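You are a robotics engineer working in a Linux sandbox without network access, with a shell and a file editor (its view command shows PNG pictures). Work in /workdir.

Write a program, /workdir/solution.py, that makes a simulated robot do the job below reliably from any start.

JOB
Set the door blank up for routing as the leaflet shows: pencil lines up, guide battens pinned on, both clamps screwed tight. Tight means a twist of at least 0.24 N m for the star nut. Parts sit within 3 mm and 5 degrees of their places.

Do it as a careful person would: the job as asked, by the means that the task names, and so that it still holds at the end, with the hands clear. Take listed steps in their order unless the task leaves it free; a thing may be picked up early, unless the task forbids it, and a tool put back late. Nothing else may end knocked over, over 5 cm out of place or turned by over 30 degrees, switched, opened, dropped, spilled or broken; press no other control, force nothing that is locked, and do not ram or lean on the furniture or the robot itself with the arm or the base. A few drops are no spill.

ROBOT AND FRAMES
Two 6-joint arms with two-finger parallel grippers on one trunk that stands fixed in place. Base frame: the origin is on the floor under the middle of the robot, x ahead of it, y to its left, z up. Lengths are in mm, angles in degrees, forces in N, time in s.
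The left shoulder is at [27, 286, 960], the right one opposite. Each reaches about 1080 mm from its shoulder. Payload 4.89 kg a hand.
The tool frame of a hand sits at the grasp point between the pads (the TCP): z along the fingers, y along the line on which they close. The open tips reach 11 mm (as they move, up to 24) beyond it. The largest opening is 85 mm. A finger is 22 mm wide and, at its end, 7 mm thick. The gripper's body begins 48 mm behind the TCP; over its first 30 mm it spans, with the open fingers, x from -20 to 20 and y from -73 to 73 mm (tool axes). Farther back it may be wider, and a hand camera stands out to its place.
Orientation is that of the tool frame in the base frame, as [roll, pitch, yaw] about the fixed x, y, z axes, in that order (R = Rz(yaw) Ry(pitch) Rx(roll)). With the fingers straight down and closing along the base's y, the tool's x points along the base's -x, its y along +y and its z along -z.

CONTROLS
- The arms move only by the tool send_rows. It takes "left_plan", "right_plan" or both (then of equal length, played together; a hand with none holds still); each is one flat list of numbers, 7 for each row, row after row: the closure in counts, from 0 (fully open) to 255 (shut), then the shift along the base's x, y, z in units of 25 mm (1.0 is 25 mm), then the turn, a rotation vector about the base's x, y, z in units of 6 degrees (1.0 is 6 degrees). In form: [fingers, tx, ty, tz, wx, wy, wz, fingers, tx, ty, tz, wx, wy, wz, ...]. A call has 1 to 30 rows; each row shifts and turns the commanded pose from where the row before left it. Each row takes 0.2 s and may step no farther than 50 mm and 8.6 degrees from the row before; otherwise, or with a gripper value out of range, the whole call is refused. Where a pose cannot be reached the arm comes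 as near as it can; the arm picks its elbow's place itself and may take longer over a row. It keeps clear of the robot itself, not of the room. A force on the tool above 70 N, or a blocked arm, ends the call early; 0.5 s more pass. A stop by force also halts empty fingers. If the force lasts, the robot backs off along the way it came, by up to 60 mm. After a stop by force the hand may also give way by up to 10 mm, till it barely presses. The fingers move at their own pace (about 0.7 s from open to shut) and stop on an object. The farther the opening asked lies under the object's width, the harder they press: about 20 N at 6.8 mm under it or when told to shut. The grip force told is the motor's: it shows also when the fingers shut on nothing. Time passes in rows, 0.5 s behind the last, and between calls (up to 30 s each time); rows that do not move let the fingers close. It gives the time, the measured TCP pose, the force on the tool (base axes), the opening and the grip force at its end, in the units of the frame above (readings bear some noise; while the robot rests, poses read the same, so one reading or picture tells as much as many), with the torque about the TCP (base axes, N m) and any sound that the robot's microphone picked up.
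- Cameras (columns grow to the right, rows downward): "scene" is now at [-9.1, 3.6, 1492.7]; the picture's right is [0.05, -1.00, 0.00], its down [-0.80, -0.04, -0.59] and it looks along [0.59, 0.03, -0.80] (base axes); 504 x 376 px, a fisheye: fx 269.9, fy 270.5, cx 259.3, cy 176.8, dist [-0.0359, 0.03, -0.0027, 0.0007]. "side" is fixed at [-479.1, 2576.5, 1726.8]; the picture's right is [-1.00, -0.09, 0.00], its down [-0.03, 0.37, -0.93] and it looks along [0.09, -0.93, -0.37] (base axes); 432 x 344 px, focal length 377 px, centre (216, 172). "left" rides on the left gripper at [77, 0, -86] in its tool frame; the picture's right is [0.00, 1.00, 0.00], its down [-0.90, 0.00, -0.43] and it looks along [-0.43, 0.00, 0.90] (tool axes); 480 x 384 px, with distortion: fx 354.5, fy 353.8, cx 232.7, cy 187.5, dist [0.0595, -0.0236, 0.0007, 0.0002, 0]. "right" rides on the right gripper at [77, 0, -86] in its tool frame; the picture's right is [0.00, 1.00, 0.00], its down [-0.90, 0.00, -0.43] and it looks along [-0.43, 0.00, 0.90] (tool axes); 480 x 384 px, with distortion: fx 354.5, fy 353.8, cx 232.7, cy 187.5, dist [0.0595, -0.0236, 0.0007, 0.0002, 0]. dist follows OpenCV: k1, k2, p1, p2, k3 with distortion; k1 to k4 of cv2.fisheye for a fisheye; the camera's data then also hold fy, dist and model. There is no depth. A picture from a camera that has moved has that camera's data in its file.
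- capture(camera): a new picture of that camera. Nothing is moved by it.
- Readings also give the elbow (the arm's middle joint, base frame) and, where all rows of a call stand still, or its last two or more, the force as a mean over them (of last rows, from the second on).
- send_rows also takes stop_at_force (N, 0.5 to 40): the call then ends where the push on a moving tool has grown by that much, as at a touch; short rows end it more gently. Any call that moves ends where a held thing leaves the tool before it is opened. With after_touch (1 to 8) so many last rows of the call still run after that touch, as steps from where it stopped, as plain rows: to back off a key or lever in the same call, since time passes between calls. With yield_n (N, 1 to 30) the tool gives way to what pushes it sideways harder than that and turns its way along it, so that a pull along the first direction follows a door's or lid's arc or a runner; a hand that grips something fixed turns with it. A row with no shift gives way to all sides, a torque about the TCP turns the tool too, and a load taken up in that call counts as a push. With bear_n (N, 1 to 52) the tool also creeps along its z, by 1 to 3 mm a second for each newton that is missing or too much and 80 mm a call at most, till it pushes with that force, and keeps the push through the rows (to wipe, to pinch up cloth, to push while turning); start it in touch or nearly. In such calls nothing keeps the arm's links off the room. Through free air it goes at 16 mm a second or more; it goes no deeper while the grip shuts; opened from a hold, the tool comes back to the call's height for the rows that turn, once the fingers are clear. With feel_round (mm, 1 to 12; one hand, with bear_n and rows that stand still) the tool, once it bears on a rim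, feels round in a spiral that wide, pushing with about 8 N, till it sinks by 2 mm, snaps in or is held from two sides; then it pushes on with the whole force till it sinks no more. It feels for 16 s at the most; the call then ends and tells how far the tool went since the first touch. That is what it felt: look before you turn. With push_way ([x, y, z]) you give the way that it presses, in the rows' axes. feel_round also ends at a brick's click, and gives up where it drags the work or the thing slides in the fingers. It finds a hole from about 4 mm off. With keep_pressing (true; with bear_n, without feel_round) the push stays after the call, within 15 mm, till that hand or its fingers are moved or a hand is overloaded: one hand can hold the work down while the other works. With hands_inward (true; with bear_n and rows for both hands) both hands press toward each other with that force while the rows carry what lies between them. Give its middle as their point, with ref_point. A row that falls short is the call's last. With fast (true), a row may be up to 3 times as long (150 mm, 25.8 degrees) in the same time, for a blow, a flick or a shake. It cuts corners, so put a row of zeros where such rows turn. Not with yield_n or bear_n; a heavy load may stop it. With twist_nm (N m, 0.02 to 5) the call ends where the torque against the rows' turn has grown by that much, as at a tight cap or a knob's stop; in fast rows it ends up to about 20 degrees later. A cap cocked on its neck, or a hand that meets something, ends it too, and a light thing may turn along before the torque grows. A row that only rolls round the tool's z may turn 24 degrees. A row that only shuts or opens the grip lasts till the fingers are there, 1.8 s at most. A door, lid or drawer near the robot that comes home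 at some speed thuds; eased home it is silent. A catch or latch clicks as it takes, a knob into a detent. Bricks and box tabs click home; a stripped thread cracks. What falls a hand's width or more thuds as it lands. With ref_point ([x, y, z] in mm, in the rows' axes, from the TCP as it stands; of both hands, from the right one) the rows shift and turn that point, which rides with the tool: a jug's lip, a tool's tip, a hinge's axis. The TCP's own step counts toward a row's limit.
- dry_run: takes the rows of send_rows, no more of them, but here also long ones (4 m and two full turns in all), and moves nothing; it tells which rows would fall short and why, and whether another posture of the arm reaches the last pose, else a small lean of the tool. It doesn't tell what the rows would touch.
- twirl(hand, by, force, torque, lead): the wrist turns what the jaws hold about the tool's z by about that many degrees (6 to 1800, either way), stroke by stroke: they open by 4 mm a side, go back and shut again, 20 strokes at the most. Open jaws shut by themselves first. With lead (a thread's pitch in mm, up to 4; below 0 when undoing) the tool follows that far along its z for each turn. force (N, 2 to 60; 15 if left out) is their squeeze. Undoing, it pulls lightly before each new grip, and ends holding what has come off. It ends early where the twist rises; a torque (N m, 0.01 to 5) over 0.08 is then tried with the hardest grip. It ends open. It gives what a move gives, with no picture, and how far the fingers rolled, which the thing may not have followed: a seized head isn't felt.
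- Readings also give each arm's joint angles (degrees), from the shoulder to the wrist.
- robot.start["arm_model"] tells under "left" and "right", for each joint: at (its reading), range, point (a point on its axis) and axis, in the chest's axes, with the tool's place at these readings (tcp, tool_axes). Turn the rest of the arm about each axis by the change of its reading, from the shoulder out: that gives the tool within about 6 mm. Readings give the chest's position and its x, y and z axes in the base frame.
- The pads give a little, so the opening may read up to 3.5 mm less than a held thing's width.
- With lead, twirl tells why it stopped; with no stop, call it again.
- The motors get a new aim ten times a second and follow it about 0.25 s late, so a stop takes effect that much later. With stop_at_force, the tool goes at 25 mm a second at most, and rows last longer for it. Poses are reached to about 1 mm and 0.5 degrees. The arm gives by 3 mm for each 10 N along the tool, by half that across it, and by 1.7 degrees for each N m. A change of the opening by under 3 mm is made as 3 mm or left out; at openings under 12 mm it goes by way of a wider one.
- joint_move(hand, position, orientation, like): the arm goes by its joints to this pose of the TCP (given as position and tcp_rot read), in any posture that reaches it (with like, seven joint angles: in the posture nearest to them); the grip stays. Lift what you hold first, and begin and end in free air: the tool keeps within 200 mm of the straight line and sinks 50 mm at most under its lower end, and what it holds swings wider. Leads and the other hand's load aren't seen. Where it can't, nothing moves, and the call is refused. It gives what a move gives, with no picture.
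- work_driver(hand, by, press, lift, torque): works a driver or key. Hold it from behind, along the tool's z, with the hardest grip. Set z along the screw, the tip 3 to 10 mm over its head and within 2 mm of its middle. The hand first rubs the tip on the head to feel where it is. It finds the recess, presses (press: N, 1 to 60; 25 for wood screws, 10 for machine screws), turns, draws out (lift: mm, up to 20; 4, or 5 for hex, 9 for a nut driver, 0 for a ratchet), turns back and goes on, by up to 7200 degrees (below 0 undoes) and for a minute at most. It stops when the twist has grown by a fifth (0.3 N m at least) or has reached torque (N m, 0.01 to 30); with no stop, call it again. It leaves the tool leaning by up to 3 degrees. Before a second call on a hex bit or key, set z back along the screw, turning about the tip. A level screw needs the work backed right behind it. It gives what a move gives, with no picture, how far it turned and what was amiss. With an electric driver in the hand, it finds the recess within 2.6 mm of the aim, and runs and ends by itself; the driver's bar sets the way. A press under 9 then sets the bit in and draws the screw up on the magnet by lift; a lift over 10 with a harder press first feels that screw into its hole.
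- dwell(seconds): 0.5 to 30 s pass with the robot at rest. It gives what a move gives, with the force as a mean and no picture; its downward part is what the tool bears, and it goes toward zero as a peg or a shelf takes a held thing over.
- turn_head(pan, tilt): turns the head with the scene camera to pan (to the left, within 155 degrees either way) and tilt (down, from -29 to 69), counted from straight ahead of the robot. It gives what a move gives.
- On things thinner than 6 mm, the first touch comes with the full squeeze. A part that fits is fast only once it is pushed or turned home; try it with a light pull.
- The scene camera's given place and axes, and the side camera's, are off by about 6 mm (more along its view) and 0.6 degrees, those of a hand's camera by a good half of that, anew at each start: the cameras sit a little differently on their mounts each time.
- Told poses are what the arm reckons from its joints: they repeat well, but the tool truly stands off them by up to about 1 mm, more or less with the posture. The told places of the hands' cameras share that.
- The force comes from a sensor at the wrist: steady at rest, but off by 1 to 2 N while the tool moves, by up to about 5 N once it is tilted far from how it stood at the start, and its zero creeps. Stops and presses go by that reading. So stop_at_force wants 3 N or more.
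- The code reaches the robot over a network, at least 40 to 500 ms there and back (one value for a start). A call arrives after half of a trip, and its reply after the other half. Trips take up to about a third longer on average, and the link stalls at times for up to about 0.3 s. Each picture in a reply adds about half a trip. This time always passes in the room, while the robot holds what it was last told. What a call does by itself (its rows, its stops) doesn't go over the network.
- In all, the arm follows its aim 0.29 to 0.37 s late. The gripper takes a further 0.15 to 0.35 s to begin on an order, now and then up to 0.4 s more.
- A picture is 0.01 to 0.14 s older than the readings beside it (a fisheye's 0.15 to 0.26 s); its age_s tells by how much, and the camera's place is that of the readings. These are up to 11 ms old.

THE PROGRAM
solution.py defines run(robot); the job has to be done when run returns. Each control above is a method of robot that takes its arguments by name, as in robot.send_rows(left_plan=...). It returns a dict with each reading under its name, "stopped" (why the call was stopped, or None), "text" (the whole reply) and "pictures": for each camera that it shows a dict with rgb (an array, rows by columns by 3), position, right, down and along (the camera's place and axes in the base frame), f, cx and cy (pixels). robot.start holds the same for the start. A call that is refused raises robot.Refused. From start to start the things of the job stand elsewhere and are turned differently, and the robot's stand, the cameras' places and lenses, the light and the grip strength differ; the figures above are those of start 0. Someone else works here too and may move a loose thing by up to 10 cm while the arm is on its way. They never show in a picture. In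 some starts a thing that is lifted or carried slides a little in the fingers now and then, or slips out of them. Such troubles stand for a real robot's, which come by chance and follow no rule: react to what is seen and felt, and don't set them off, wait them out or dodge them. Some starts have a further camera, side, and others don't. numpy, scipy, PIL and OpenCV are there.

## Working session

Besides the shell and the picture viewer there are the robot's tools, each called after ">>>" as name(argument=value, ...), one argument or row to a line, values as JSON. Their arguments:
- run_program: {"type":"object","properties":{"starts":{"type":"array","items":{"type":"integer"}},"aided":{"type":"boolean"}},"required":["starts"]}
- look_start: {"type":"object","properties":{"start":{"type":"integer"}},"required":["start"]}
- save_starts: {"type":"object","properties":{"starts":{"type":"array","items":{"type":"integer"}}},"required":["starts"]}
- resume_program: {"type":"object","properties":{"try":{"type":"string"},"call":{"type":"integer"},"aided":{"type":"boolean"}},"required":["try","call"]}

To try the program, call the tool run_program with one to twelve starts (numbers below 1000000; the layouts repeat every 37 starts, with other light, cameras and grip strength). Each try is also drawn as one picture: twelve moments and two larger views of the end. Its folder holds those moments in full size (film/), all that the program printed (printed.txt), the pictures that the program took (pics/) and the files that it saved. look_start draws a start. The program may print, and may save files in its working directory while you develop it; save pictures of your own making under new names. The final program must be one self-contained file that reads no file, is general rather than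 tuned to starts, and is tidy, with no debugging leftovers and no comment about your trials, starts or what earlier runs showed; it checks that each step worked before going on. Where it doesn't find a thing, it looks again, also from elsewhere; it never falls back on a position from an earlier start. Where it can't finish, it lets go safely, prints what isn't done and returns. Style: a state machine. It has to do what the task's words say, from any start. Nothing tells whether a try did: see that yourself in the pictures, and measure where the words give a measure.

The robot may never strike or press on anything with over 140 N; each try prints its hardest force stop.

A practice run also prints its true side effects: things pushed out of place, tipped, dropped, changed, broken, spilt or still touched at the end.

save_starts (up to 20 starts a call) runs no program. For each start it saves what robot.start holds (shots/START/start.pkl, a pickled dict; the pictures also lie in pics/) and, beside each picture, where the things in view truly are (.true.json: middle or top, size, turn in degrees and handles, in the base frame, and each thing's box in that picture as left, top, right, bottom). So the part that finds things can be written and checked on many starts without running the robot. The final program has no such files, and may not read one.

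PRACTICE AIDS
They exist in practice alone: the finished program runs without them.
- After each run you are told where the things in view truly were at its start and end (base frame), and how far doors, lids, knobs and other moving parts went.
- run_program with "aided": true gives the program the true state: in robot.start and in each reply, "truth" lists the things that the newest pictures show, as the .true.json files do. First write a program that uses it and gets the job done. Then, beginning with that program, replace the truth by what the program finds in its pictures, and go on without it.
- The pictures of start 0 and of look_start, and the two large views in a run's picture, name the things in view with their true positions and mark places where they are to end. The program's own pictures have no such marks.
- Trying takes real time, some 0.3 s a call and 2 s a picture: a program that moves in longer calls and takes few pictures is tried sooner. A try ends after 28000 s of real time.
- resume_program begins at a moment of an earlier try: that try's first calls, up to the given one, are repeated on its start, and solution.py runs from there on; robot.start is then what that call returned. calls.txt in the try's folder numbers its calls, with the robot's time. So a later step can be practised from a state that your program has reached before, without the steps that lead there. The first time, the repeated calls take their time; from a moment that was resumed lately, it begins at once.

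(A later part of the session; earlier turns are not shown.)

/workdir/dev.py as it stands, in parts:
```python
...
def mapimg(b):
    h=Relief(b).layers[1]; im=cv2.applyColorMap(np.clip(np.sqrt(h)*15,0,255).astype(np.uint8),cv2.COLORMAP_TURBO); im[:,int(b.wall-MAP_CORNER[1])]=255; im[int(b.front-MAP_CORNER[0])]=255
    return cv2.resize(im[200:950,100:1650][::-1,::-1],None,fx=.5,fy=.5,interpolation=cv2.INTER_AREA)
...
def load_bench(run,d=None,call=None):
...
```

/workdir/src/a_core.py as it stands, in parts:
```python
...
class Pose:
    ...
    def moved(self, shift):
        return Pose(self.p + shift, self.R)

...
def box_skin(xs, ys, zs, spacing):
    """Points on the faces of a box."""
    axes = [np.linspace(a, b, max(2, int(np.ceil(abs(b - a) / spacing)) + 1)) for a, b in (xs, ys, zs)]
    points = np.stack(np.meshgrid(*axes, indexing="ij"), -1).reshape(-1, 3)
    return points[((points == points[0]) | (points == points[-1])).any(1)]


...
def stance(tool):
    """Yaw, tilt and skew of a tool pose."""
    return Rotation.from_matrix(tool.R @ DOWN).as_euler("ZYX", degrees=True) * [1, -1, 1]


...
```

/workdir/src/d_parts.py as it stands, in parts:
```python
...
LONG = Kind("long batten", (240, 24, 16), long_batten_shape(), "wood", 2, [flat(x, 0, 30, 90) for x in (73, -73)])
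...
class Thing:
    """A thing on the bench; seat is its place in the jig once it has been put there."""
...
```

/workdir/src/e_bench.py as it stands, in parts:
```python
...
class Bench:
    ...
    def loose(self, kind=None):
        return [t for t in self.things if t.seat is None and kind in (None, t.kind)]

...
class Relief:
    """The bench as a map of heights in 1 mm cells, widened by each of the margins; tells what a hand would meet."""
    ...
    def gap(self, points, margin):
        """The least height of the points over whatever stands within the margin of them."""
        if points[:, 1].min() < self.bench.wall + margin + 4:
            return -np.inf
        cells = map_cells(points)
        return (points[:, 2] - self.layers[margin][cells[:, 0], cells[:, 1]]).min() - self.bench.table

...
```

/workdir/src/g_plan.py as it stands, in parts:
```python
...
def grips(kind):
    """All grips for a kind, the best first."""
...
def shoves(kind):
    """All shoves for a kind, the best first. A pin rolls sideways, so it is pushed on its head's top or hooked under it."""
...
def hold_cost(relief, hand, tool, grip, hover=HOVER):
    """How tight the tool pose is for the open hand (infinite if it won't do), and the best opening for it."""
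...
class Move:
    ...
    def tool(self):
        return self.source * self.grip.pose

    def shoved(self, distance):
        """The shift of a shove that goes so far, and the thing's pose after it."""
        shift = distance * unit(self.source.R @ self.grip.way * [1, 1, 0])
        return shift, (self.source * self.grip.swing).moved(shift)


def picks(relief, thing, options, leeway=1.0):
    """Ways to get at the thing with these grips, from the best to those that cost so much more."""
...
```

```bash
cd /workdir && cat src/c_view.py; cat src/x_exp.py; cat t26.py; cat dev.py
```

```text
# ---------------------------------------------------------------- pictures and model fitting
class View:
    """A hand camera's picture, with the pose of the tool and the camera."""

    def __init__(self, picture, arm):
        self.rgb = picture["rgb"].astype(np.float32)
        self.height, self.width = self.rgb.shape[:2]
        self.K = np.array([[picture["f"], 0, picture["cx"]], [0, picture["fy"], picture["cy"]], [0, 0, 1.0]])
        self.dist = np.array(picture["dist"], float)
        self.tone = cv2.GaussianBlur(np.log(self.rgb + 20.0), (0, 0), 0.6)
        self.level = cv2.GaussianBlur(self.rgb, (0, 0), 0.6)
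        u, _, vt = np.linalg.svd(np.array([picture["right"], picture["down"], picture["along"]], float).T)
        self.tool = Pose(arm.pose.p, u @ vt @ MOUNT.R.T)
        self.hand, self.opening = arm.hand, arm.opening
        self.remount(arm.mount)

    def remount(self, mount):
        self.camera = self.tool * mount
        pieces = [self.tool(piece * [1, side, 1]) for side in (-1, 1) for piece in finger_pieces(self.opening)]
        self.hidden = self.silhouette(pieces, 3)

    def silhouette(self, hulls, grow):
        """The pixels that these convex solids cover, widened by so many."""
        mask = np.zeros((self.height, self.width), np.uint8)
        for hull in hulls:
            cv2.fillConvexPoly(mask, cv2.convexHull(self.project(hull).round().astype(np.int32)), 1)
        return cv2.dilate(mask, np.ones((2 * grow + 1,) * 2, np.uint8)) > 0

    @cached_property
    def colours(self):
        """Masks of the table and of the parts' colours, told from the table's own hue and brightness."""
        logs = np.log(cv2.GaussianBlur(self.rgb, (0, 0), 1.0) + 6.0)
        tones = np.dstack([logs[..., 0] - logs[..., 1], logs[..., 1] - logs[..., 2], logs[..., 1]])
        brown = (tones[..., 0] > tones[..., 1]) & (tones[..., 0] > 0.2) & ~self.hidden
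        table = np.median(tones[brown], 0) if brown.mean() > 0.05 else (0.5, 0.3, np.median(tones[..., 2]) - 0.9)
        red, yellow, light = np.moveaxis(tones - table, 2, 0)
        blue = red + yellow + tones[..., 0] + tones[..., 1] < -1.12
        wood = ((yellow - red > 0.2) & (yellow > -0.1) & (light > -0.1)) | ((light > 0.6) & ~blue)
        dark = (red < -0.18) & ((yellow < -0.08) | (light < -0.5)) & ~blue & (light < 0.45)
        return {"table": (np.abs(red) < 0.2) & (np.abs(yellow) < 0.2) & (light < 0.6),
                "wood": wood, "blue": blue, "dark": dark, "any": wood | blue | dark}

    def project(self, points, camera=None):
        q, k = (camera or self.camera).local(points), self.dist
        x, y = q[..., 0] / np.maximum(q[..., 2], 1.0), q[..., 1] / np.maximum(q[..., 2], 1.0)
        r2 = np.minimum(x * x + y * y, 1.2)
        gain = 1 + r2 * (k[0] + r2 * (k[1] + r2 * k[4]))
        a = x * gain + 2 * k[2] * x * y + k[3] * (r2 + 2 * np.minimum(x * x, 1.2))
        b = y * gain + 2 * k[3] * x * y + k[2] * (r2 + 2 * np.minimum(y * y, 1.2))
        return np.clip(np.stack([a * self.K[0, 0] + self.K[0, 2], b * self.K[1, 1] + self.K[1, 2]], -1), -3e3, 3e3)

    def on_level(self, pixels, z):
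        """Where the rays through these pixels meet the height z."""
        pixels = np.asarray(pixels, float).reshape(-1, 1, 2)
        rays = np.c_[cv2.undistortPoints(pixels, self.K, self.dist).reshape(-1, 2), np.ones(len(pixels))] @ self.camera.R.T
        return self.camera.p + rays * ((z - self.camera.p[2]) / np.minimum(rays[:, 2], -1e-3))[:, None]

    def inside(self, pixels, margin=2):
        u, v = pixels[..., 0], pixels[..., 1]
        return (u > margin) & (v > margin) & (u < self.width - 1 - margin) & (v < self.height - 1 - margin)

    def shows(self, pixels, margin=2):
        ok = self.inside(pixels, margin)
        at = np.where(ok[..., None], pixels, 0).round().astype(int)
        return ok & ~self.hidden[at[..., 1], at[..., 0]]


def sample(image, pixels):
    grid = np.asarray(pixels, np.float32).reshape(len(pixels), -1, 2)
    values = cv2.remap(image, grid[..., 0], grid[..., 1], cv2.INTER_LINEAR, borderMode=cv2.BORDER_REPLICATE)
    return values.reshape(pixels.shape[:-1] + image.shape[2:])


class Shape:
    """A model: solid boxes and upright rods, and the edges that pictures show of it."""

    def __init__(self):
        self.boxes, self.rods, self.flanks = [], [], []
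        self.points, self.tangents = np.zeros((0, 3)), np.zeros((0, 3))

    def add_edge(self, points, tangents):
        self.points = np.vstack([self.points, points])
        self.tangents = np.vstack([self.tangents, np.broadcast_to(tangents, points.shape)])

    def line(self, a, b, spacing=3.0):
        a, b = np.array(a, float), np.array(b, float)
        count = max(3, int(norm(b - a) / spacing))
        self.add_edge(a + np.linspace(0, 1, count + 2)[1:-1, None] * (b - a), unit(b - a))

    def outline(self, corners, z, spacing=3.0):
        for a, b in zip(corners, corners[1:] + corners[:1]):
            self.line((*a, z), (*b, z), spacing)

    def ring(self, x, y, z, radius, count=16):
        t = np.arange(count) * 2 * np.pi / count
        points = np.c_[x + radius * np.cos(t), y + radius * np.sin(t), np.full(count, z)]
        self.add_edge(points, unit(np.roll(points, -1, 0) - np.roll(points, 1, 0)))

    def prism(self, corners, height, spacing=3.0):
        self.outline(corners, height, spacing)
        self.outline(corners, 0, 2 * spacing)
        for corner in corners:
            self.line((*corner, 0), (*corner, height), spacing)

    def solid(self, xs, ys, zs):
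        self.boxes.append(np.sort([xs, ys, zs], axis=1).astype(float).T)

    def rod(self, x, y, zs, radius):
        self.rods.append((np.array([x, y], float), zs, radius))

    def flank(self, x, y, zs, radii):
        """An upright cylinder or cone, of which pictures show the two sides."""
        heights = np.arange(zs[0] + 0.5, zs[1], 1.0)
        self.flanks.append((np.array([x, y], float), heights, np.interp(heights, zs, radii), np.diff(radii)[0] / np.diff(zs)[0]))

    def edges(self, eye):
        """Edge points and tangents as seen from eye."""
        points, tangents = [self.points], [self.tangents]
        for middle, heights, radii, slope in self.flanks:
            towards = eye[:2] - middle
            sine = np.clip((radii[0] + slope * (eye[2] - heights[0])) / max(norm(towards), 1e-6), -0.99, 0.99)
            for side in (-1, 1):
                outward = unit(sine * towards + side * np.sqrt(1 - sine ** 2) * towards[::-1] * [-1, 1])
                points.append(np.c_[middle + radii[:, None] * outward, heights])
                tangents.append(np.tile(unit(np.r_[slope * outward, 1.0]), (len(heights), 1)))
        return np.vstack(points), np.vstack(tangents)

    def hulls(self):
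        """The corners of each solid."""
        t = np.arange(12) * np.pi / 6
        return ([np.array(list(itertools.product(*box.T))) for box in self.boxes]
                + [np.array([(*(middle + radius * np.array([np.cos(a), np.sin(a)])), z) for a in t for z in zs])
                   for middle, zs, radius in self.rods])

    def hides(self, pose, points, eye, grow=-0.15):
        """Which points the solids, grown by so much, hide from the eye."""
        points, eye = pose.local(points), pose.local(eye)
        ray = eye - points
        ray[np.abs(ray) < 1e-9] = 1e-9
        spans = []
        for low, high in self.boxes:
            a, b = (low - grow - points) / ray, (high + grow - points) / ray
            spans.append((np.minimum(a, b).max(1), np.maximum(a, b).min(1)))
        for middle, zs, radius in self.rods:
            offset, length = points[:, :2] - middle, (ray[:, :2] ** 2).sum(1)
            nearest = -(offset * ray[:, :2]).sum(1) / length
            half = np.sqrt(np.maximum(nearest ** 2 - ((offset ** 2).sum(1) - (radius + grow) ** 2) / length, 0))
            a, b = (zs[0] - grow - points[:, 2]) / ray[:, 2], (zs[1] + grow - points[:, 2]) / ray[:, 2]
            spans.append((np.maximum(nearest - half, np.minimum(a, b)), np.minimum(nearest + half, np.maximum(a, b))))
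        return np.any([(near < far) & (far > 0) & (near < 1) for near, far in spans] + [np.zeros(len(ray), bool)], 0)


def rectangle(half_x, half_y):
    return [(-half_x, -half_y), (half_x, -half_y), (half_x, half_y), (-half_x, half_y)]


class Trace:
    """The visible edge points of a shape in a view, with the picture's contrast across each of them."""

    STEP = 0.5

    def __init__(self, view, shape, pose, others=(), reach=4.0, masked=True):
        eye = view.camera.p
        points, tangents = shape.edges(pose.local(eye))
        placed = pose(points)
        pixels = view.project(placed)
        along = view.project(pose(points + tangents)) - pixels
        length = norm(along)
        scale = view.K[0, 0] / norm(placed - eye)
        keep = (view.shows if masked else view.inside)(pixels) & (length > 0.25 * scale) & ~shape.hides(pose, placed, eye)
        for other, where in others:
            keep[keep] = ~other.hides(where, placed[keep], eye)
        self.view, self.points, self.pixels = view, points[keep], pixels[keep]
        self.count, self.lengthwise = int(keep.sum()), np.abs(tangents[keep, 0]) > 0.9999
        along = along[keep] / length[keep, None]
        self.normals = along[:, ::-1] * [1, -1]
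        self.offsets = np.arange(-reach - 1, reach + 1.01, self.STEP)
        if self.count == 0:
            self.contrast = self.slope = np.zeros((0, len(self.offsets)))
            return
        grid = self.pixels[:, None] + self.offsets[:, None] * self.normals[:, None]
        self.contrast, self.slope = (
            np.linalg.norm(np.gradient(sum(sample(image, grid + t * along[:, None]) for t in (-1.2, 0, 1.2)) / 3,
                                       self.STEP, axis=1), axis=2) * view.inside(grid, 0)
            for image in (view.tone, view.level))

    @property
    def clearness(self):
        """How clearly, on the whole, the picture has an edge near each point."""
        best = self.contrast.max(1)
        return (best / (best + 0.12)).sum() / (self.count + 10)

    def peaks(self, expected, width):
        """For each point the offset of the clearest edge near the expected one, and its weight."""
        c, s, rows = self.contrast, self.slope, np.arange(self.count)
        peak = (s[:, 1:-1] >= s[:, :-2]) & (s[:, 1:-1] > s[:, 2:])
        clear = c[:, 1:-1] / (c[:, 1:-1] + 0.12)
        merit = peak * clear * np.exp(-0.5 * ((self.offsets[1:-1] - expected[:, None]) / width) ** 2)
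        best = merit.argmax(1) + 1
        a, b, d = s[rows, best - 1], s[rows, best], s[rows, best + 1]
        found = self.offsets[best] + self.STEP * np.clip(0.5 * (a - d) / np.minimum(a - 2 * b + d, -1e-6), -0.5, 0.5)
        return found, np.clip((c[rows, best] - 0.02) / 0.08, 0, 1) * (merit.max(1) > 0)

    def shift(self, pose, camera=None):
        """How far across the edges the points move in the picture when the shape stands at pose."""
        return ((self.view.project(pose(self.points), camera) - self.pixels) * self.normals).sum(1)


def settle_edges(traces, shifts, x, spread, widths):
    """Robust least squares on parameters x with prior spreads about zero; shifts(x) gives each trace's edge shifts."""
    x, spread = x.copy(), np.asarray(spread, float)
    free = np.flatnonzero(spread > 0)
    base = np.concatenate(shifts(x))
    jacobian = np.stack([(np.concatenate(shifts(x + np.eye(len(x))[i] * 0.05)) - base) / 0.05 for i in free], 1)
    for width in widths:
        expected = shifts(x)
        found, weight = (np.concatenate(v) for v in zip(*[t.peaks(e, 1.5 * width) for t, e in zip(traces, expected)]))
        miss = found - np.concatenate(expected)
        for _ in range(2):
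            w = weight / (1 + (miss / width) ** 2) ** 2 / 0.6 ** 2
            normal = jacobian.T @ (jacobian * w[:, None]) + np.diag(spread[free] ** -2.0)
            step = np.linalg.solve(normal, jacobian.T @ (w * miss) - x[free] / spread[free] ** 2)
            x[free] += step
            miss = miss - jacobian @ step
    return x, weight * (np.abs(miss) < 1.0)


def passes(reach):
    """Search widths (pixels) of the passes of a fit, from coarse to fine."""
    return [(r, (r / 2.2, r / 3, r / 4)) for r in (reach * 0.55 ** k for k in range(5)) if r > 4] + [(3, (1.4, 1, 0.7, 0.5))]


def fit_pose(shape, pose, views, spread, others=(), reach=6.0, pivot=None):
    """The pose near the given one at which the shape's edges match the views, and the share of them that do.

    The spread tells how freely it may shift and turn, in its own axes or in those of a pivot. Edges along the
    shape's length and across it count alike, so that a long thing cannot match at a wrong place along itself."""
    pivot = pivot or pose
    x, attached = np.zeros(6), pivot.inv() * pose
    for width, widths in passes(reach):
        traces = [t for t in (Trace(view, shape, pivot.nudged(x) * attached, others, width) for view in views) if t.count]
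        if sum(t.count for t in traces) < 15:
            return pose, 0.0
        x, matched = settle_edges(traces, lambda v: [t.shift(pivot.nudged(v) * attached) for t in traces], x, spread, widths)
    lengthwise = np.concatenate([t.lengthwise for t in traces])
    shares = [matched[group].mean() for group in (lengthwise, ~lengthwise) if group.sum() >= 8]
    return pivot.nudged(x) * attached, float(np.mean(shares))


import pickle,time,traceback
SHOTS=[]; CALLS=[0]; LOG=[]
np.set_printoptions(precision=2,suppress=True,linewidth=170)
def _dev_look(self,tag=''):
    r=self.robot.capture(camera=self.hand); p=dict(r['pictures'][self.hand]); v=View(p,self)
    p.update(tag=tag or STATE[0],cam=self.hand,tcp=(self.pose.p,self.pose.R),opening=self.opening,truth=r.get('truth'),mount=(self.mount.p,self.mount.R),job=snapshot(JOB[0])); del p['rgb']
    SHOTS.append(p); v.index=len(SHOTS)-1; v.truth=r.get('truth'); note('#%d'%v.index)
    return v
Arm.look=_dev_look
STATE=['']; JOB=[None]; SNAPS={}
KINDS={k.name:k for k in ORDER+(BLOCK,REST)}
pk=lambda p: None if p is None else (p.p,p.R)
def snapshot(j):
    b=j.bench
    return dict(table=b.table,wall=b.wall,front=b.front,jig=pk(b.jig),jigs={h:pk(p) for h,p in j.jigs.items()},mounts={h:pk(a.mount) for h,a in j.arms.items()},held=pk(j.held),
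      things=[(t.kind.name,pk(t.pose),None if t.seat is None else t.kind.seats.index(t.seat)) for t in b.things],kind=j.move and j.move.thing.kind.name)
def restore(j,d,maps):
    b=j.bench; b.table,b.wall,b.front,b.jig=d['table'],d['wall'],d['front'],Pose(*d['jig']); j.jigs={h:Pose(*p) for h,p in d['jigs'].items()}
    for h,a in j.arms.items(): a.mount=Pose(*d['mounts'][h])
    b.things=[]
    for n,p,s in d['things']:
        t=Thing(KINDS[n],Pose(*p)); t.seat=None if s is None else t.kind.seats[s]; b.things.append(t)
    b.clutter,b.backdrop=maps[0].astype(np.float32),maps[1]
def note(*a):
    if len(a)==1 and hasattr(Job,str(a[0])):
        STATE[0]=a[0]
        if a[0]=='choose': SNAPS[CALLS[0]]=snapshot(JOB[0])
        LOG.append('\n[%s@%d]'%(a[0],CALLS[0]) if a[0]=='choose' else '[%s]'%a[0]); return
    LOG.append(' '.join('%.2f'%x if isinstance(x,float) else str(x) for x in a)+';')
def off(a,b): return '%s%s'%((a.p-b.p).round(1),to_rotvec(a.R@b.R.T).round(2))
class Counted:
    def __init__(s,r): s._r=r
    def __getattr__(s,n):
        f=getattr(s._r,n)
        if n in('start','Refused'): return f
        def g(**k): CALLS[0]+=1; return f(**k)
        return g
_init=Job.__init__
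def _dev_init(self,robot): _init(self,robot); JOB[0]=self
Job.__init__=_dev_init
RESUME=[None]
_jrun=Job.run
def _dev_run(self,state):
    if RESUME[0] is None: return _jrun(self,state)
    import zlib,base64
    call,d,maps=pickle.loads(zlib.decompress(base64.b85decode(RESUME[0]))); restore(self,d,maps); CALLS[0]=call
    r=self.robot.dwell(seconds=0.5)
    for a in self.arms.values(): a.reply=r; a.asked=a.opening
    self.arm=max(self.arms.values(),key=lambda a:norm(a.pose.p-PARKED[a.hand].p))
    _jrun(self,self.choose)
Job.run=_dev_run
_run=run
def run(robot):
    t0=time.time()
    try: _run(Counted(robot))
    except Exception: print(traceback.format_exc()[-900:])
    finally:
        b=JOB[0].bench; import zlib
        pickle.dump(SHOTS,open('shots.pkl','wb')); open('snaps.pkl','wb').write(zlib.compress(pickle.dumps((SNAPS,(b.clutter.astype(np.int16),b.backdrop)))))
        import re
        text=re.sub(r'\[ +','[',re.sub(r' +',' ',' '.join(LOG))); open('log.txt','w').write(text)
        print('seated',sum(t.seat is not None for t in b.things),'calls',CALLS[0],'real %.0f'%(time.time()-t0),[l[8:60] for l in LOG if l.startswith('SETBACK')][:8],'caught',sum(l.startswith('CAUGHT') for l in LOG))
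exec(open('dev.py').read())
import sys,time
def plan_all(b):
    log=[]
    for k in ORDER:
        for seat in k.seats:
            for n in range(4):
                if not b.loose(k): break
                m=best_move(b,b.loose(k),seat)
                if m is None: log.append('FAIL %s %s'%(k.name,[(t.pose.p.round()[:2],round(t.pose.yaw)) for t in b.loose(k)])); b.things.remove(b.loose(k)[0]); break
                st=stance(m.tool).round(); 
                if m.seat is None or m.cost>4: log.append('%s%s:%s c%.1f t%d s%d o%d'%('>%d/%d/%d'%(m.grip.family[1],m.grip.steer,m.distance) if m.distance else '~' if m.seat is None else '',k.name.split()[-1 if k not in(LONG,SHORT,DOOR) else 0],m.hand[0],m.cost,st[1],st[2],m.opening))
                if m.seat is None: m.thing.pose=m.target or m.shoved(m.distance)[1]; continue
                if k is DOOR: b.things.append(Thing(REST,m.thing.pose.at_height(740)))
                m.thing.pose=b.jig*m.target; m.thing.seat=seat; break
    return log
if __name__=='__main__':
  ims=[]
  for R in sorted(glob.glob('runs/012_*'),key=lambda r:int(r.split('start')[1])):
    b=load_bench(R,call=min(pickle.loads(zlib.decompress(open(R+'/snaps.pkl','rb').read()))[0])); t0=time.time()
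    im=mapimg(b); cv2.putText(im,R.split('start')[1],(5,25),0,.8,(255,255,255),2); ims.append(cv2.resize(im,None,fx=.7,fy=.7,interpolation=cv2.INTER_AREA))
    log=plan_all(b); print(R,'%.0fs'%(time.time()-t0),' | '.join(log),flush=True)
  grid(ims,'v/a.png',3)
import pickle,glob
for _f in sorted(glob.glob('src/[a-g]_*.py')): exec(compile(open(_f).read(),_f,'exec'))
np.set_printoptions(precision=2,suppress=True,linewidth=170)
class FakeArm:
    def __init__(s,p,mount=None): s.pose=Pose(*p['tcp']); s.opening=p.get('opening',85.2); s.mount=mount or MOUNT; s.hand=p['cam']
def mkview(p,mount=None):
    v=View(p,FakeArm(p,mount or (Pose(*p['mount']) if 'mount' in p else None))); v.truth=p.get('truth'); return v
def overlay(v,items,f=3,others=(),mask=False):
    im=cv2.resize(v.rgb.astype(np.uint8)[:,:,::-1],None,fx=f,fy=f,interpolation=cv2.INTER_CUBIC)
    if mask:
        cs,_=cv2.findContours(cv2.resize(v.hidden.astype(np.uint8),None,fx=f,fy=f,interpolation=0),0,2); cv2.drawContours(im,cs,-1,(255,0,255),1)
    for sh,pose in items:
        t=Trace(v,sh,pose,others)
        for u in t.pixels: cv2.circle(im,tuple(((u+.5)*f-.5).round().astype(int)),1,(0,255,0),-1)
    return im[::-1,::-1].copy()
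def grid(ims,name,cols):
    H=max(o.shape[0] for o in ims);W=max(o.shape[1] for o in ims)
    ims=[cv2.copyMakeBorder(o,0,H-o.shape[0],0,W-o.shape[1],0) for o in ims]
    while len(ims)%cols: ims.append(ims[0]*0)
    cv2.imwrite(name,np.vstack([np.hstack(ims[i:i+cols]) for i in range(0,len(ims),cols)]))
def shots(run):
    import os
    S=pickle.load(open(run+'/shots.pkl','rb'))
    if 'rgb' in S[0]: return S
    F=[f for f in sorted(glob.glob(run+'/pics/*.png'),key=lambda f:int(os.path.basename(f).split('_')[0])) if int(os.path.basename(f).split('_')[0])>0 and ('left' in f or 'right' in f)]
    for s,f in zip(S,F[len(F)-len(S):]): s['rgb']=cv2.imread(f)[:,:,::-1].copy()
    return S
NAMES={'door blank':DOOR,'backing strip':STRIP,'long guide batten':LONG,'short guide batten':SHORT,'guide pin':PIN,'clamp bar':BAR,'star nut':NUT,'guide pin block':BLOCK}
def centre(t): return t.pose((0,0,-6)) if t.kind is PIN else t.pose((0,0,t.kind.size[2]/2))
def alltruth(V):
    T=[]
    for v in V:
        for t in (v.truth or []):
            if t['name'] in NAMES and not any(u['name']==t['name'] and norm(np.array(u['centre'])-t['centre'])<4 for u in T): T.append(t)
    return T
def compare(things,T):
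    out=[];used=set()
    for t in T:
        c=[(norm(centre(u)-t['centre']),i) for i,u in enumerate(things) if u.kind is NAMES[t['name']]]
        d,i=min(c,default=(99,-1))
        if d>8: out.append('MISS %s %s'%(t['name'],t['centre']))
        else:
            used.add(i)
            if d>1.6: out.append('off %s %s'%(t['name'],(centre(things[i])-t['centre']).round(1)))
    return out+['EXTRA %s'%u for i,u in enumerate(things) if i not in used]
def mapimg(b):
    h=Relief(b).layers[1]; im=cv2.applyColorMap(np.clip(np.sqrt(h)*15,0,255).astype(np.uint8),cv2.COLORMAP_TURBO); im[:,int(b.wall-MAP_CORNER[1])]=255; im[int(b.front-MAP_CORNER[0])]=255
    return cv2.resize(im[200:950,100:1650][::-1,::-1],None,fx=.5,fy=.5,interpolation=cv2.INTER_AREA)
import zlib
KINDS={k.name:k for k in ORDER+(BLOCK,REST)}
def load_bench(run,d=None,call=None):
    SN,maps=pickle.loads(zlib.decompress(open(run+'/snaps.pkl','rb').read()))
    d=d or SN[call]
    b=Bench(d['table'],d['wall']); b.front=d['front']; b.jig=Pose(*d['jig'])
    for n,p,s in d['things']:
        t=Thing(KINDS[n],Pose(*p)); t.seat=None if s is None else t.kind.seats[s]; b.things.append(t)
    b.clutter,b.backdrop=maps[0].astype(np.float32),maps[1]
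    return b
```

```bash
cd /workdir && cat > t29.py <<'EOF'
exec(open('t26.py').read().split("if __name__")[0])
R='runs/013_start5'
SN=pickle.loads(zlib.decompress(open(R+'/snaps.pkl','rb').read()))[0]
print(sorted(SN))
b=load_bench(R,call=min(SN))
cv2.imwrite('v/a.png',cv2.resize(mapimg(b),None,fx=1.6,fy=1.6))
print(b.jig)
for t in b.things: print(t)
t=[t for t in b.loose(LONG) if t.pose.p[0]>940][0]
rel=Relief(b,[t])
P=picks(rel,t,shoves(LONG),np.inf)
print(len(P))
groups=defaultdict(list)
for m in P: groups[tuple(m.shoved(100)[0].round())].append(m)
kind=LONG
core=box_skin(*zip(3 - kind.size[:2] / 2, kind.size[:2] / 2 - 3), (2, 2), 6.0)
for k,able in groups.items():
    print(k,len(able),[(m.hand,stance(m.tool).round(),round(m.cost,1)) for m in able[:3]])
    for distance in range(10,181,10):
        shift,pose=able[0].shoved(distance)
        able=[m for m in able[:12] if np.isfinite(hold_cost(rel, m.hand, m.tool.moved(shift), m.grip)[0])]
        g=rel.gap(pose(core),1)
        on=picks(rel,Thing(kind,pose),grips(kind),0.0)
        print('  ',distance,len(able),round(g,1),on and (round(on[0].cost,1),stance(on[0].tool).round()))
        if not able: break
EOF
python3 t29.py
```

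```text
[33, 57, 80, 100, 113, 134, 140, 145, 153, 166, 188, 212, 235, 261, 286, 311, 336, 357, 377, 389, 412, 435]
(839.8, -39.4, 755.5; yaw -0.01, lean 0.00)
door blank at (849.9, 275.3, 762.5; yaw 0.03, lean 0.00)
backing strip at (669.9, -174.3, 740.0; yaw 90.08, lean 0.00)
backing strip at (685.2, 87.5, 740.2; yaw 99.98, lean 0.00)
long batten at (868.0, -537.3, 740.4; yaw 21.15, lean 0.00)
long batten at (964.2, -31.0, 740.2; yaw 85.99, lean 0.00)
short batten at (914.7, -411.6, 740.0; yaw 156.07, lean 0.00)
short batten at (1011.2, -308.3, 740.0; yaw 176.93, lean 0.00)
pin block at (670.0, 315.4, 740.1; yaw 90.07, lean 0.00)
clamp bar at (785.7, -356.6, 740.0; yaw 113.39, lean 0.00)
clamp bar at (652.8, -355.3, 740.1; yaw 86.43, lean 0.00)
star nut at (718.2, -336.1, 740.3; yaw -16.59, lean 0.00)
star nut at (643.2, -446.4, 740.4; yaw 40.04, lean 0.00)
guide pin at (607.0, 199.8, 747.0; yaw 55.19, lean 90.00)
guide pin at (769.8, 445.6, 747.4; yaw -133.31, lean 90.00)
guide pin at (710.8, 419.9, 747.4; yaw -107.72, lean 90.00)
guide pin at (652.1, 413.1, 747.4; yaw 171.17, lean 90.00)
35
(np.float64(-7.0), np.float64(-100.0), np.float64(0.0)) 7 [('left', array([-4., 15., -0.]), np.float64(0.2)), ('left', array([-4., 15., -0.]), np.float64(1.0)), ('left', array([-4., 15., -0.]), np.float64(1.2))]
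   10 5 1.8 []
   20 4 1.8 []
   30 3 -13.3 []
   40 2 -13.3 []
   50 1 -13.3 []
   60 0 -13.3 []
(np.float64(-100.0), np.float64(7.0), np.float64(0.0)) 28 [('right', array([-4., 30.,  0.]), np.float64(0.7)), ('right', array([176., -30.,   0.]), np.float64(1.4)), ('right', array([-4., 30.,  0.]), np.float64(1.5))]
   10 12 -54.8 []
   20 12 -54.8 []
   30 12 -54.8 []
   40 0 -54.8 []
```

View /workdir/v/a.png

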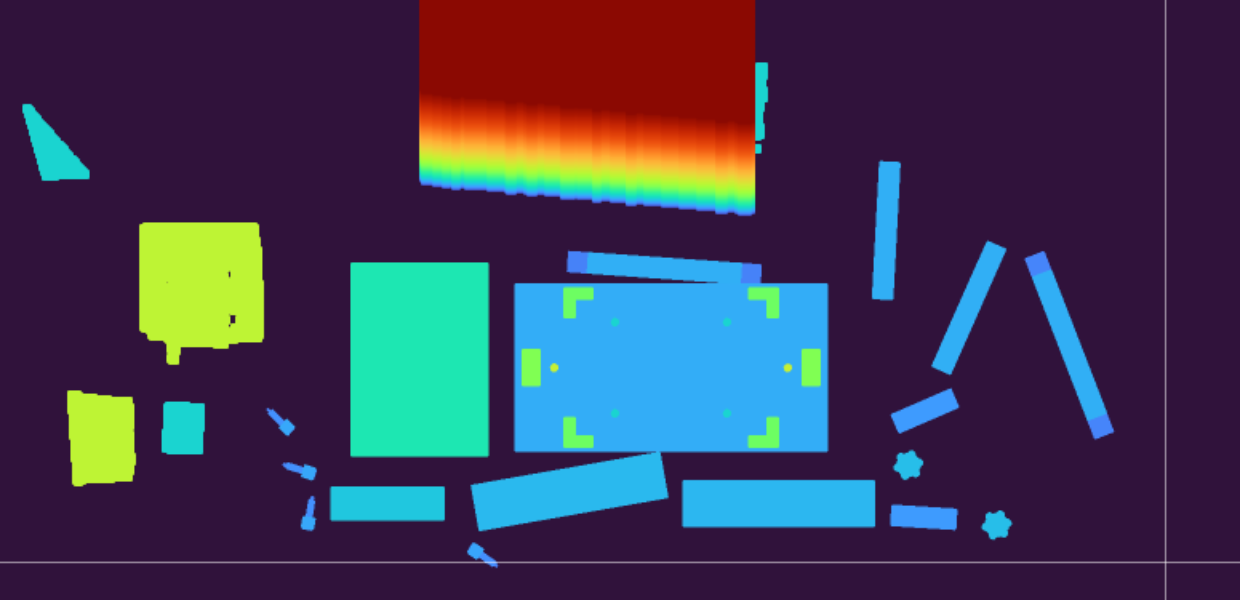

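```bash
cd /workdir && python3 lg.py runs/013_start5 'long' 900 | head -20; cat lg.py; cat sub.py; ls runs | tail -30
```

```text
[choose@100] right long batten at (868.0, -537.3, 740.4; yaw 21.15, lean 0.00) [21.15 -8. -7. ] cost 6.8 None; [approach] #36; #37; long batten at (867.7, -537.7, 740.3; yaw 21.17, lean 0.00) [-0.61 -0.09 0.23] [21.17 -8. -7. ] 32.00; [grasp] at [0.3 -0.1 0.1][0.04 -0.09 -0.07]; width 24.80 [-0.8 -0.4 0.5]; [lay_down] 
[choose@113] right long batten at (666.0, -39.4, 740.4; yaw 90.00, lean 0.00) [90. 8. 0.] cost 0.9 (73.0, 0.0, 30.0; yaw 90.00, lean 0.00); [approach] #38; #39; long batten at (665.6, -39.8, 740.2; yaw 90.44, lean 0.00) [0.37 -0.94 0.19] [90.44 8. 0. ] 42.00; [grasp] at [0.3 0.1 0.2][0. -0. -0.04]; width 23.90 [-0.1 0. 0.5]; [carry] #40; in hand [-0. 0.4 -0.2][0.07 -0.06 0.08] 0.97; [seat] #41; in hand [-0. 0.1 0.1][-0.06 0. 0.03] 0.87; jig [0.1 -0.2 -0. ][0. 0. 0.01] 0.97; 0.50 True [0.1 -0.4 0.2][0.01 -0.05 0.01] [0.1 0.3 0. ]; #42; in hand [-0.1 0.1 0.4][0.46 0.54 -0.01] 0.92; miss [-0.05 -1.03 -1.26] [0.14 -0.34 1.41]; [release] [check] #43; #44; CHECK long batten [0.2 -0.2 -0.9][0.29 1.45 -0.01] 0.95; 
[choose@134] right long batten at (964.2, -31.0, 740.2; yaw 85.99, lean 0.00) [-4.01 30. 0. ] cost 14.9 None; [approach] no way (845.8, 21.2, 993.4; yaw -45.20, lean 156.50) (920.7, -77.6, 930.5; yaw 87.60, lean 156.80); no way (845.8, 21.2, 993.4; yaw -45.20, lean 156.50) (922.1, -43.8, 936.0; yaw 87.60, lean 164.43); no way (845.8, 21.2, 993.4; yaw -45.20, lean 156.50) (937.8, -108.8, 923.3; yaw 152.60, lean 154.11); no way (845.8, 21.2, 993.4; yaw -45.20, lean 156.50) (919.3, -40.8, 935.6; yaw 127.60, lean 168.00); #45; #46; SETBACK the long batten has moved; [recover] 
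[choose@140] right long batten at (963.8, -30.8, 740.1; yaw 86.01, lean 0.00) [-3.99 30. 0. ] cost 14.9 None; [approach] #47; #48; SETBACK the long batten has moved; [recover] 
[choose@145] right long batten at (964.2, -30.7, 740.1; yaw 86.04, lean 0.00) [-3.96 15. 0. ] cost 15.6 None; [approach] #49; #50; long batten at (964.0, -30.8, 739.9; yaw 85.98, lean 0.00) [-0.16 -0.13 -0.12] [-4.02 15. -0. ] 0; [drag] touch [0.3 0. -0.8][-0.1 -0.09 -0.01] [-0.1 -0.4 0.7]; dragged None [-0.6 1.1 0.1][0.1 -0.01 0.13] [-2. 1.8 5.5]; 
[choose@153] right long batten at (990.4, -84.6, 740.1; yaw 86.02, lean 0.00) [-93.98 -30. 0. ] cost 9.3 None; [approach] #51; #52; long batten at (989.9, -83.0, 739.7; yaw 86.14, lean 0.00) [0.02 -0.04 -0.08] [-93.86 -30. 0. ] 35.00; [grasp] at [-0.6 0.4 0.7][0.09 -0.18 0.06]; width 23.90 [1. 0.9 1.2]; [lay_down] no way (983.0, -188.4, 798.4; yaw 86.00, lean 150.00) (666.0, 66.4, 789.5; yaw -90.00, lean 150.00); no way (983.0, -188.4, 798.4; yaw 86.00, lean 150.00) (666.0, 66.4, 789.5; yaw -90.00, lean 150.00); 
[choose@166] left long batten at (666.0, -39.4, 740.4; yaw -90.00, lean 0.00) [-90. -0. 0.] cost 0.6 (-73.0, 0.0, 30.0; yaw 90.00, lean 0.00); [approach] #53; #54; long batten at (666.7, -39.7, 739.8; yaw -90.42, lean 0.00) [-0.1 0.36 -0.47] [-90.42 -0. 0. ] 42.00; [grasp] at [0.8 0.1 0.5][0.1 -0.2 0.02]; width 23.90 [0.2 -0.9 0. ]; [carry] #55; in hand [-0.1 -0. -0.3][-0.01 -0.39 -0.12] 0.99; [seat] #56; in hand [0. 0.2 0.1][0.23 -0.02 -0.05] 0.86; jig [0.3 -0.2 -0.1][0. 0. -0.] 0.97; 0.50 True [0.4 -0.1 -0.1][-0.18 0.19 0.12] [0.1 -0.3 -1. ]; #57; in hand [-0.1 -0.2 -0.5][-0.18 -0.31 -0.1 ] 0.88; miss [0.21 -1.43 -1.69] [0.38 -0.59 -0.13]; [release] [check] #58; #59; CHECK long batten [-0.4 -0.4 -0.6][0.05 -0.12 0.01] 0.98; 
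import sys,re
# lg.py run pattern [maxchars]
t=open(sys.argv[1]+'/log.txt').read().split('\n')
for l in t:
    if re.search(sys.argv[2],l): print(re.sub(r'np.float64','',l)[:int(sys.argv[3]) if len(sys.argv)>3 else 1500])
def sub(f,a,b):
    f='src/'+f; s=open(f).read(); assert s.count(a)==1,(f,a,s.count(a)); open(f,'w').write(s.replace(a,b))
def between(f,a,b,new):
    f='src/'+f; s=open(f).read(); i=s.index(a); j=s.index(b,i) if b else len(s); open(f,'w').write(s[:i]+new+s[j:])
006_start13
007_start0
008_start0
009_start0
010_start0
011_start0
012_start11
012_start12
012_start17
012_start22
012_start24
012_start26
012_start28
012_start29
012_start3
012_start33
012_start5
012_start6
013_start11
013_start12
013_start17
013_start22
013_start24
013_start26
013_start28
013_start29
013_start3
013_start33
013_start5
013_start6
```

```bash
cd /workdir && for r in runs/013_*; do echo $r; python3 lg.py $r 'drag\]' 2000 | sed -E 's/no way[^;]*;//g; s/\[approach\].*\[drag\]/[drag]/' | cut -c1-260 | head -8; done
```

```text
runs/013_start11
runs/013_start12
[choose@166] right short batten at (1054.0, -429.6, 740.6; yaw 62.54, lean 0.00) [2.54 30. -0. ] cost 8.5 None; [drag] touch [0.2 0.2 -0.6][0.08 0.1 -0.12] [-1. 0.7 2.5]; dragged None [-0.4 0.1 -0.8][-0. 0.1 0. ] [-0.7 1.4 2.2]; 
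[choose@304] left guide pin at (898.6, 165.8, 747.4; yaw 18.91, lean 90.00) [3.91 -0. 0. ] cost 10.5 None; [drag] touch [0.2 0.3 -0.6][-0.24 -0.15 -0.09] [0.1 0.5 1.1]; dragged None [-0.2 0.7 -3.9][0. 0. 0.] [-0.1 0.6 0.8]; 
[choose@316] left guide pin at (901.4, 166.7, 747.4; yaw 16.14, lean 90.00) [1.14 -0. 0. ] cost 9.5 None; [drag] touch [0.1 0.2 -0.8][0.31 -0.29 -0.14] [0. 0.5 1.7]; dragged None [-0.3 0.5 -3.2][0. -0. -0.] [-0.2 0.3 0.6]; 
[choose@327] left guide pin at (905.1, 167.6, 747.5; yaw 14.83, lean 90.00) [-0.17 -0. 0. ] cost 13.3 None; [drag] touch [0.4 -0.1 -1. ][-0.2 0.4 0.02] [0.1 0.5 2. ]; dragged None [0.2 0.5 1.1][0. -0. 0.1] [0.7 0.7 5.4]; 
[choose@338] left guide pin at (904.2, 167.4, 747.4; yaw 15.52, lean 90.00) [15.52 -0. 0. ] cost 13.8 None; [drag] touch [0.2 -0.3 -0.7][0.05 -0.19 -0.02] [0.2 0.5 1.8]; dragged None [0.4 0.3 -0.1][-0. 0. 0.1] [0.2 0.1 3.4]; 
[choose@351] left guide pin at (901.8, 167.4, 747.4; yaw 15.06, lean 90.00) [-14.94 -0. 0. ] cost 9.8 None; [drag] touch [0.2 -0.1 -1.2][0.19 -0.05 0.17] [0.3 0.5 1.1]; dragged None [-0.1 -0.1 -5. ][-0. -0. -0.] [0.2 0.6 1. ]; 
[choose@363] left guide pin at (903.5, 167.7, 747.4; yaw 10.80, lean 90.00) [10.8 -0. 0. ] cost 12.7 None; [drag] touch [0.5 -0.3 -1.1][-0.08 -0.12 -0.3 ] [0.5 0.4 1.9]; dragged None [0.3 0.2 1. ][0. -0. -0.] [0.2 0.6 3.3]; 
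[choose@375] left guide pin at (904.1, 167.4, 747.5; yaw 10.60, lean 90.00) [-34.4 -0. 0. ] cost 13.0 None; [drag] touch [0.6 -0.7 -0.6][-0.22 0.03 -0.05] [0.4 0.4 1.6]; dragged None [0.2 0.1 -1.6][-0. -0. 0.] [0.2 0.5 0.9]; 
runs/013_start17
[choose@325] left guide pin at (709.4, 318.7, 747.3; yaw -68.66, lean 90.00) [6.34 -0. 0. ] cost 7.4 None; [drag] touch [0.5 0.3 -1.1][0.09 -0.11 -0.11] [0.2 0.1 0.7]; dragged None [-0.3 -0.1 -4.6][-0. -0. -0.] [0. 0.4 0.3]; 
[choose@337] left guide pin at (709.3, 312.2, 747.7; yaw -64.77, lean 90.00) [10.23 -0. 0. ] cost 7.0 None; [drag] touch [0.3 -0.1 -1.6][-0.05 0.3 0.14] [0. -0.2 1.2]; dragged None [-0.2 0.3 -5.3][-0. 0. -0.] [0.6 0.7 0.4]; 
[choose@348] left guide pin at (710.1, 310.8, 747.7; yaw -64.23, lean 90.00) [85.77 -0. 0. ] cost 6.9 None; [drag] touch [-0.4 0.1 -1.5][-0.09 0.03 -0.14] [0.4 -0.3 1.2]; dragged None [0. -0.1 -5.6][-0. 0. -0.] [-0.2 0.2 0.1]; 
runs/013_start22
[choose@280] left guide pin at (910.2, 164.3, 746.8; yaw 169.85, lean 90.00) [-85.15 -0. 0. ] cost 10.4 None; [drag] touch [0.6 -0.3 -1. ][0.11 -0.09 0.01] [0.7 0.8 1.1]; dragged None [0.5 0.1 -1.4][-0.01 0.1 -0. ] [-0.1 0.6 0.2]; 
[choose@342] left guide pin at (854.1, 168.2, 746.8; yaw 13.85, lean 90.00) [-76.15 -0. 0. ] cost 8.9 None; [drag] touch [-0.4 -0.1 -0.7][0.19 0.05 -0.01] [0. 0.1 1. ]; dragged None [1. -0.4 -13.6][-0.1 -0.02 0. ] [-2.4 -0.2 3.8]; 
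[choose@355] left guide pin at (852.0, 167.5, 747.0; yaw 13.61, lean 90.00) [-91.39 -0. 0. ] cost 8.9 None; [drag] touch [-0.1 0.4 -1. ][-0.1 -0.1 -0.08] [-0.2 0.3 1.1]; dragged None [1. 0.5 -12.3][-0. -0. -0.] [-0.7 -0.2 0.3]; 
[choose@368] left guide pin at (852.9, 167.8, 747.1; yaw 12.51, lean 90.00) [72.51 -0. 0. ] cost 9.9 None; [drag] touch [0.1 -0.3 -1.2][-0.45 0.24 0.15] [-0.1 -0.1 0.8]; dragged None [0.5 0.1 -13.6][0.1 -0.03 -0. ] [-0.1 1.3 2.5]; 
[choose@379] left guide pin at (854.6, 168.0, 747.1; yaw 12.01, lean 90.00) [87.01 -0. 0. ] cost 10.2 None; [drag] touch [-0.3 -0. -1.3][-0.1 0.01 0.04] [-0.4 0. 1.1]; dragged None [0.7 0.5 -13.5][-0. 0. -0.] [-0.5 0.1 0.5]; 
[choose@390] left guide pin at (853.3, 167.7, 747.1; yaw 12.09, lean 90.00) [102.09 -0. 0. ] cost 10.2 None; [drag] touch [-0.5 -0.3 -1.4][0.01 0.1 0.01] [-0.4 0.1 0.7]; dragged None [0.5 0.4 -13.7][0. 0. -0.] [-1. 0.2 0.7]; 
[choose@402] left guide pin at (853.2, 167.4, 747.1; yaw 11.39, lean 90.00) [56.39 -0. 0. ] cost 11.6 None; [drag] touch [-0. -0.2 -0.9][0.16 0.25 -0.03] [0. 0.3 1.3]; dragged None [0.8 0.3 -12.9][-0.5 -0.03 0. ] [-0.3 0.2 0.3]; 
[choose@413] left guide pin at (851.2, 167.0, 747.1; yaw 11.34, lean 90.00) [-78.66 -0. 0. ] cost 11.6 None; [drag] touch [-1. -0.3 -1.3][-0.43 0.12 -0.02] [-0.4 0.1 1. ]; dragged None [0.1 1.1 -10.2][0.17 -0.38 0. ] [-0.7 -0.2 0.5]; 
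runs/013_start24
[choose@279] right guide pin at (723.9, 50.8, 747.0; yaw -69.19, lean 90.00) [5.81 -0. 0. ] cost 10.2 None; [drag] touch [-0.2 -0.2 -0.9][-0.03 0.09 0.18] [-0.4 0.3 1.3]; dragged None [0. 0.5 -13.7][0.03 -0.09 0. ] [0.4 -0.1 1.6]; 
[choose@291] right guide pin at (721.9, 52.7, 747.0; yaw -68.94, lean 90.00) [6.06 -0. 0. ] cost 9.2 None; [drag] touch [0. -0.5 -1. ][-0.08 0.12 -0.15] [-0.8 -0.9 1. ]; dragged None [0.5 0.5 -9.5][-0.02 -0.1 0. ] [-0.9 -1.5 -0.2]; 
[choose@304] right guide pin at (721.0, 55.6, 747.0; yaw -69.20, lean 90.00) [5.8 -0. 0. ] cost 9.0 None; [drag] touch [0.4 0.2 -1. ][-0.01 0.1 -0.29] [0.1 1. 1.3]; dragged None [-0.4 0.2 -9.4][-0.01 0.1 0. ] [0.2 0.5 0.4]; 
[choose@317] right guide pin at (720.4, 59.4, 747.0; yaw -69.77, lean 90.00) [5.23 -0. 0. ] cost 9.0 None; [drag] touch [-0. -0.2 -1.3][0. 0. -0.05] [-0.3 -0.9 0.5]; dragged None [0.2 1.2 -13.2][-0.1 -0.01 0. ] [-0.3 -1.2 0.4]; 
[choose@344] right guide pin at (719.0, 65.3, 746.9; yaw -69.84, lean 90.00) [110.16 -22. -0. ] cost 9.2 None; [drag] touch [-0.3 0.1 -0.7][-0.11 0.09 0.14] [-0.4 -0.6 0.9]; dragged None [0.6 -0.4 -11.5][-0. 0. -0.] [-0.6 -0.8 -0.2]; 
[choose@357] right guide pin at (718.1, 65.1, 747.0; yaw -70.25, lean 90.00) [19.75 -0. 0. ] cost 8.4 None; [drag] touch [-0. 0.4 -0.9][-0.22 -0.29 -0.06] [0. 1.2 1.5]; dragged None [0.5 -0.2 -8.9][-0. 0. 0.] [-0.4 1.2 0.6]; 
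runs/013_start26
runs/013_start28
runs/013_start29
[choose@292] left guide pin at (722.4, 99.1, 747.0; yaw 111.98, lean 90.00) [-68.02 -0. 0. ] cost 7.5 None; [drag] touch [0.1 0.6 -1.2][-0. 0. 0.27] [0.3 -0.9 0.8]; dragged None [-0.3 -0.1 -3.7][-0. 0. -0.] [0.7 -1. 0.5]; 
[choose@304] left guide pin at (720.8, 106.7, 747.4; yaw 121.63, lean 90.00) [1.63 -0. 0. ] cost 7.1 None; [drag] touch [-0.1 -0.2 -1.7][0.2 -0.11 -0.07] [0.2 -0.7 1.2]; dragged None [-0.2 0.3 -6.4][-0. -0. 0.] [0.5 -1. 0.5]; 
[choose@315] left guide pin at (719.8, 108.0, 747.4; yaw 123.35, lean 90.00) [-56.65 -0. 0. ] cost 6.8 None; [drag] touch [-0.2 -0.9 -1.7][-0.17 -0.1 -0.21] [0.6 -1.1 1.3]; dragged None [0.2 0.2 0.6][-0.04 -0.14 0. ] [-0.4 -0.7 6. ]; 
[choose@327] left guide pin at (720.9, 106.7, 747.3; yaw 122.30, lean 90.00) [-72.7 -0. 0. ] cost 7.2 None; [drag] touch [0.1 -0.1 -1.5][0.22 -0.02 -0.02] [0.2 -0.4 1.1]; dragged None [0. -0.3 -0.3][-0.05 -0.09 -0.1 ] [0.4 -0.9 4.9]; 
[choose@340] left guide pin at (720.2, 110.1, 747.4; yaw 121.93, lean 90.00) [-73.07 -0. 0. ] cost 7.2 None; [drag] touch [0.3 0.4 -1.9][0.19 0.05 0.34] [0. -0.2 1.4]; dragged None [-0. 0.4 1.1][-0.05 -0.22 -0.1 ] [0.9 0. 6.8]; 
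[choose@353] right guide pin at (720.5, 109.4, 747.3; yaw 121.76, lean 90.00) [106.76 -0. 0. ] cost 7.2 None; [drag] touch [0.2 -0.4 -0.7][-0.02 0.1 0.18] [-0.7 -0.1 1.3]; dragged None [0.5 0.1 0.8][-0.05 -0.22 0. ] [-0.4 -1.2 6. ]; 
[choose@364] right guide pin at (718.7, 113.0, 747.4; yaw 121.90, lean 90.00) [46.9 -0. 0. ] cost 6.8 None; [drag] touch [0.4 0.7 -0.9][-0.06 0.21 0.09] [-0.3 -0.6 0.9]; dragged None [0.1 -0.2 -2.6][0. -0. 0.] [0.5 -0.5 0.5]; 
[choose@375] left guide pin at (719.0, 112.6, 747.4; yaw 121.99, lean 90.00) [-43.01 -0. 0. ] cost 7.1 None; [drag] touch [-0.3 0.9 -1.8][-0.07 0.07 -0.23] [0.1 -1.1 1.4]; dragged None [0.7 -1. 1. ][-0.15 -0.14 -0. ] [0.9 -2.1 6.2]; 
runs/013_start3
[choose@172] right short batten at (911.6, -497.4, 739.6; yaw 13.44, lean 0.00) [-46.56 30. 0. ] cost 8.3 None; [drag] touch [-0.1 0.3 0.1][-0.17 0.32 -0.24] [-0.3 -0.6 1.7]; dragged None [0.3 0.1 -0.2][-0.07 -0.07 -0. ] [-0.1 -1.9 3.4]; 
[choose@294] left guide pin at (789.1, 213.2, 747.2; yaw 168.24, lean 90.00) [-11.76 -0. 0. ] cost 8.6 None; [drag] touch [0.2 0.1 -1.1][-0.17 0.23 -0.14] [-0.6 0.2 1.5]; dragged None [-0.3 -0. -6.8][0.1 -0.02 -0. ] [-0.3 -0.1 0.6]; 
[choose@307] left guide pin at (785.4, 215.0, 747.1; yaw 171.50, lean 90.00) [6.5 -0. 0. ] cost 8.1 None; [drag] touch [0.4 0.3 -1. ][0.09 0.11 -0.15] [-0.4 0.3 1.7]; dragged stopped in row 7 (left hand): the force on the tool passed its limit at 70 N (the rea
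[choose@320] left guide pin at (782.9, 215.0, 747.1; yaw 170.77, lean 90.00) [-9.23 -0. 0. ] cost 8.3 None; [drag] touch [0.3 -0.1 -0.9][-0.08 0.11 -0.22] [-0.2 0.2 1.2]; dragged None [0.3 -0.4 -8. ][-0. -0. 0.] [-0.6 -0.3 0.6]; 
[choose@333] left guide pin at (781.4, 213.8, 747.1; yaw -176.30, lean 90.00) [-11.3 -0. 0. ] cost 8.6 None; [drag] touch [0.2 0.3 -0.7][-0.25 0.26 -0.15] [-0.5 0. 1. ]; dragged None [-0.7 -0.2 -7. ][0. -0. 0.] [-0.3 -0.1 0.9]; 
[choose@346] left guide pin at (779.6, 213.1, 747.1; yaw -175.84, lean 90.00) [4.16 -0. 0. ] cost 9.8 None; [drag] touch [0.2 -0.3 -0.7][0.09 0.03 0.2 ] [-0.3 0.3 0.8]; dragged None [0.6 0.4 -10.1][0. 0. -0.] [0.5 0.4 0.7]; 
[choose@359] left guide pin at (777.2, 213.6, 747.1; yaw -170.35, lean 90.00) [-20.35 -0. 0. ] cost 14.6 None; [drag] touch [0. -0.3 -0.7][-0.04 -0.09 -0.18] [0.1 0.4 1.8]; dragged None [0.3 0. -5.4][0. 0. 0.] [-0.8 -0.2 0.9]; 
[choose@371] left guide pin at (780.1, 213.1, 747.1; yaw -172.68, lean 90.00) [-172.68 -0. 0. ] cost 9.2 None; [drag] touch [0.3 0.6 -0.9][0.1 0.01 -0.19] [-0.6 0.3 1.9]; dragged None [0.5 0.1 -0.6][-0.01 0.1 0. ] [-0.9 1. 3.4]; 
runs/013_start33
[choose@166] right short batten at (1059.6, -492.7, 740.3; yaw 73.67, lean 0.00) [-16.33 30. -0. ] cost 8.9 None; [drag] touch [-0. -0.2 -0. ][-0.03 -0.1 -0.05] [-0.4 0.2 3.5]; dragged None [-0.1 -0.1 -5.1][0.11 0.38 -0. ] [-0.7 0.1 2.2]; 
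[choose@181] right short batten at (1047.5, -488.8, 740.7; yaw 73.74, lean 0.00) [-16.26 30. 0. ] cost 8.5 None; [drag] touch [-0.3 0.2 -0.1][0.19 0.05 -0.05] [-1.1 0. 3.3]; dragged None [0. -0.3 -3.7][0. -0. -0.] [-0.6 0.2 2.7]; 
[choose@193] right short batten at (1030.8, -483.9, 740.2; yaw 71.44, lean 0.00) [-18.56 15. -0. ] cost 8.2 None; [drag] touch [0.5 0.4 -0.5][0.15 -0.16 0.44] [-0.4 0. 2.4]; dragged None [0.1 0.5 -0.1][-0.03 -0.09 -0. ] [-0.1 0.7 3.6]; 
runs/013_start5
[choose@145] right long batten at (964.2, -30.7, 740.1; yaw 86.04, lean 0.00) [-3.96 15. 0. ] cost 15.6 None; [drag] touch [0.3 0. -0.8][-0.1 -0.09 -0.01] [-0.1 -0.4 0.7]; dragged None [-0.6 1.1 0.1][0.1 -0.01 0.13] [-2. 1.8 5.5]; 
runs/013_start6
```

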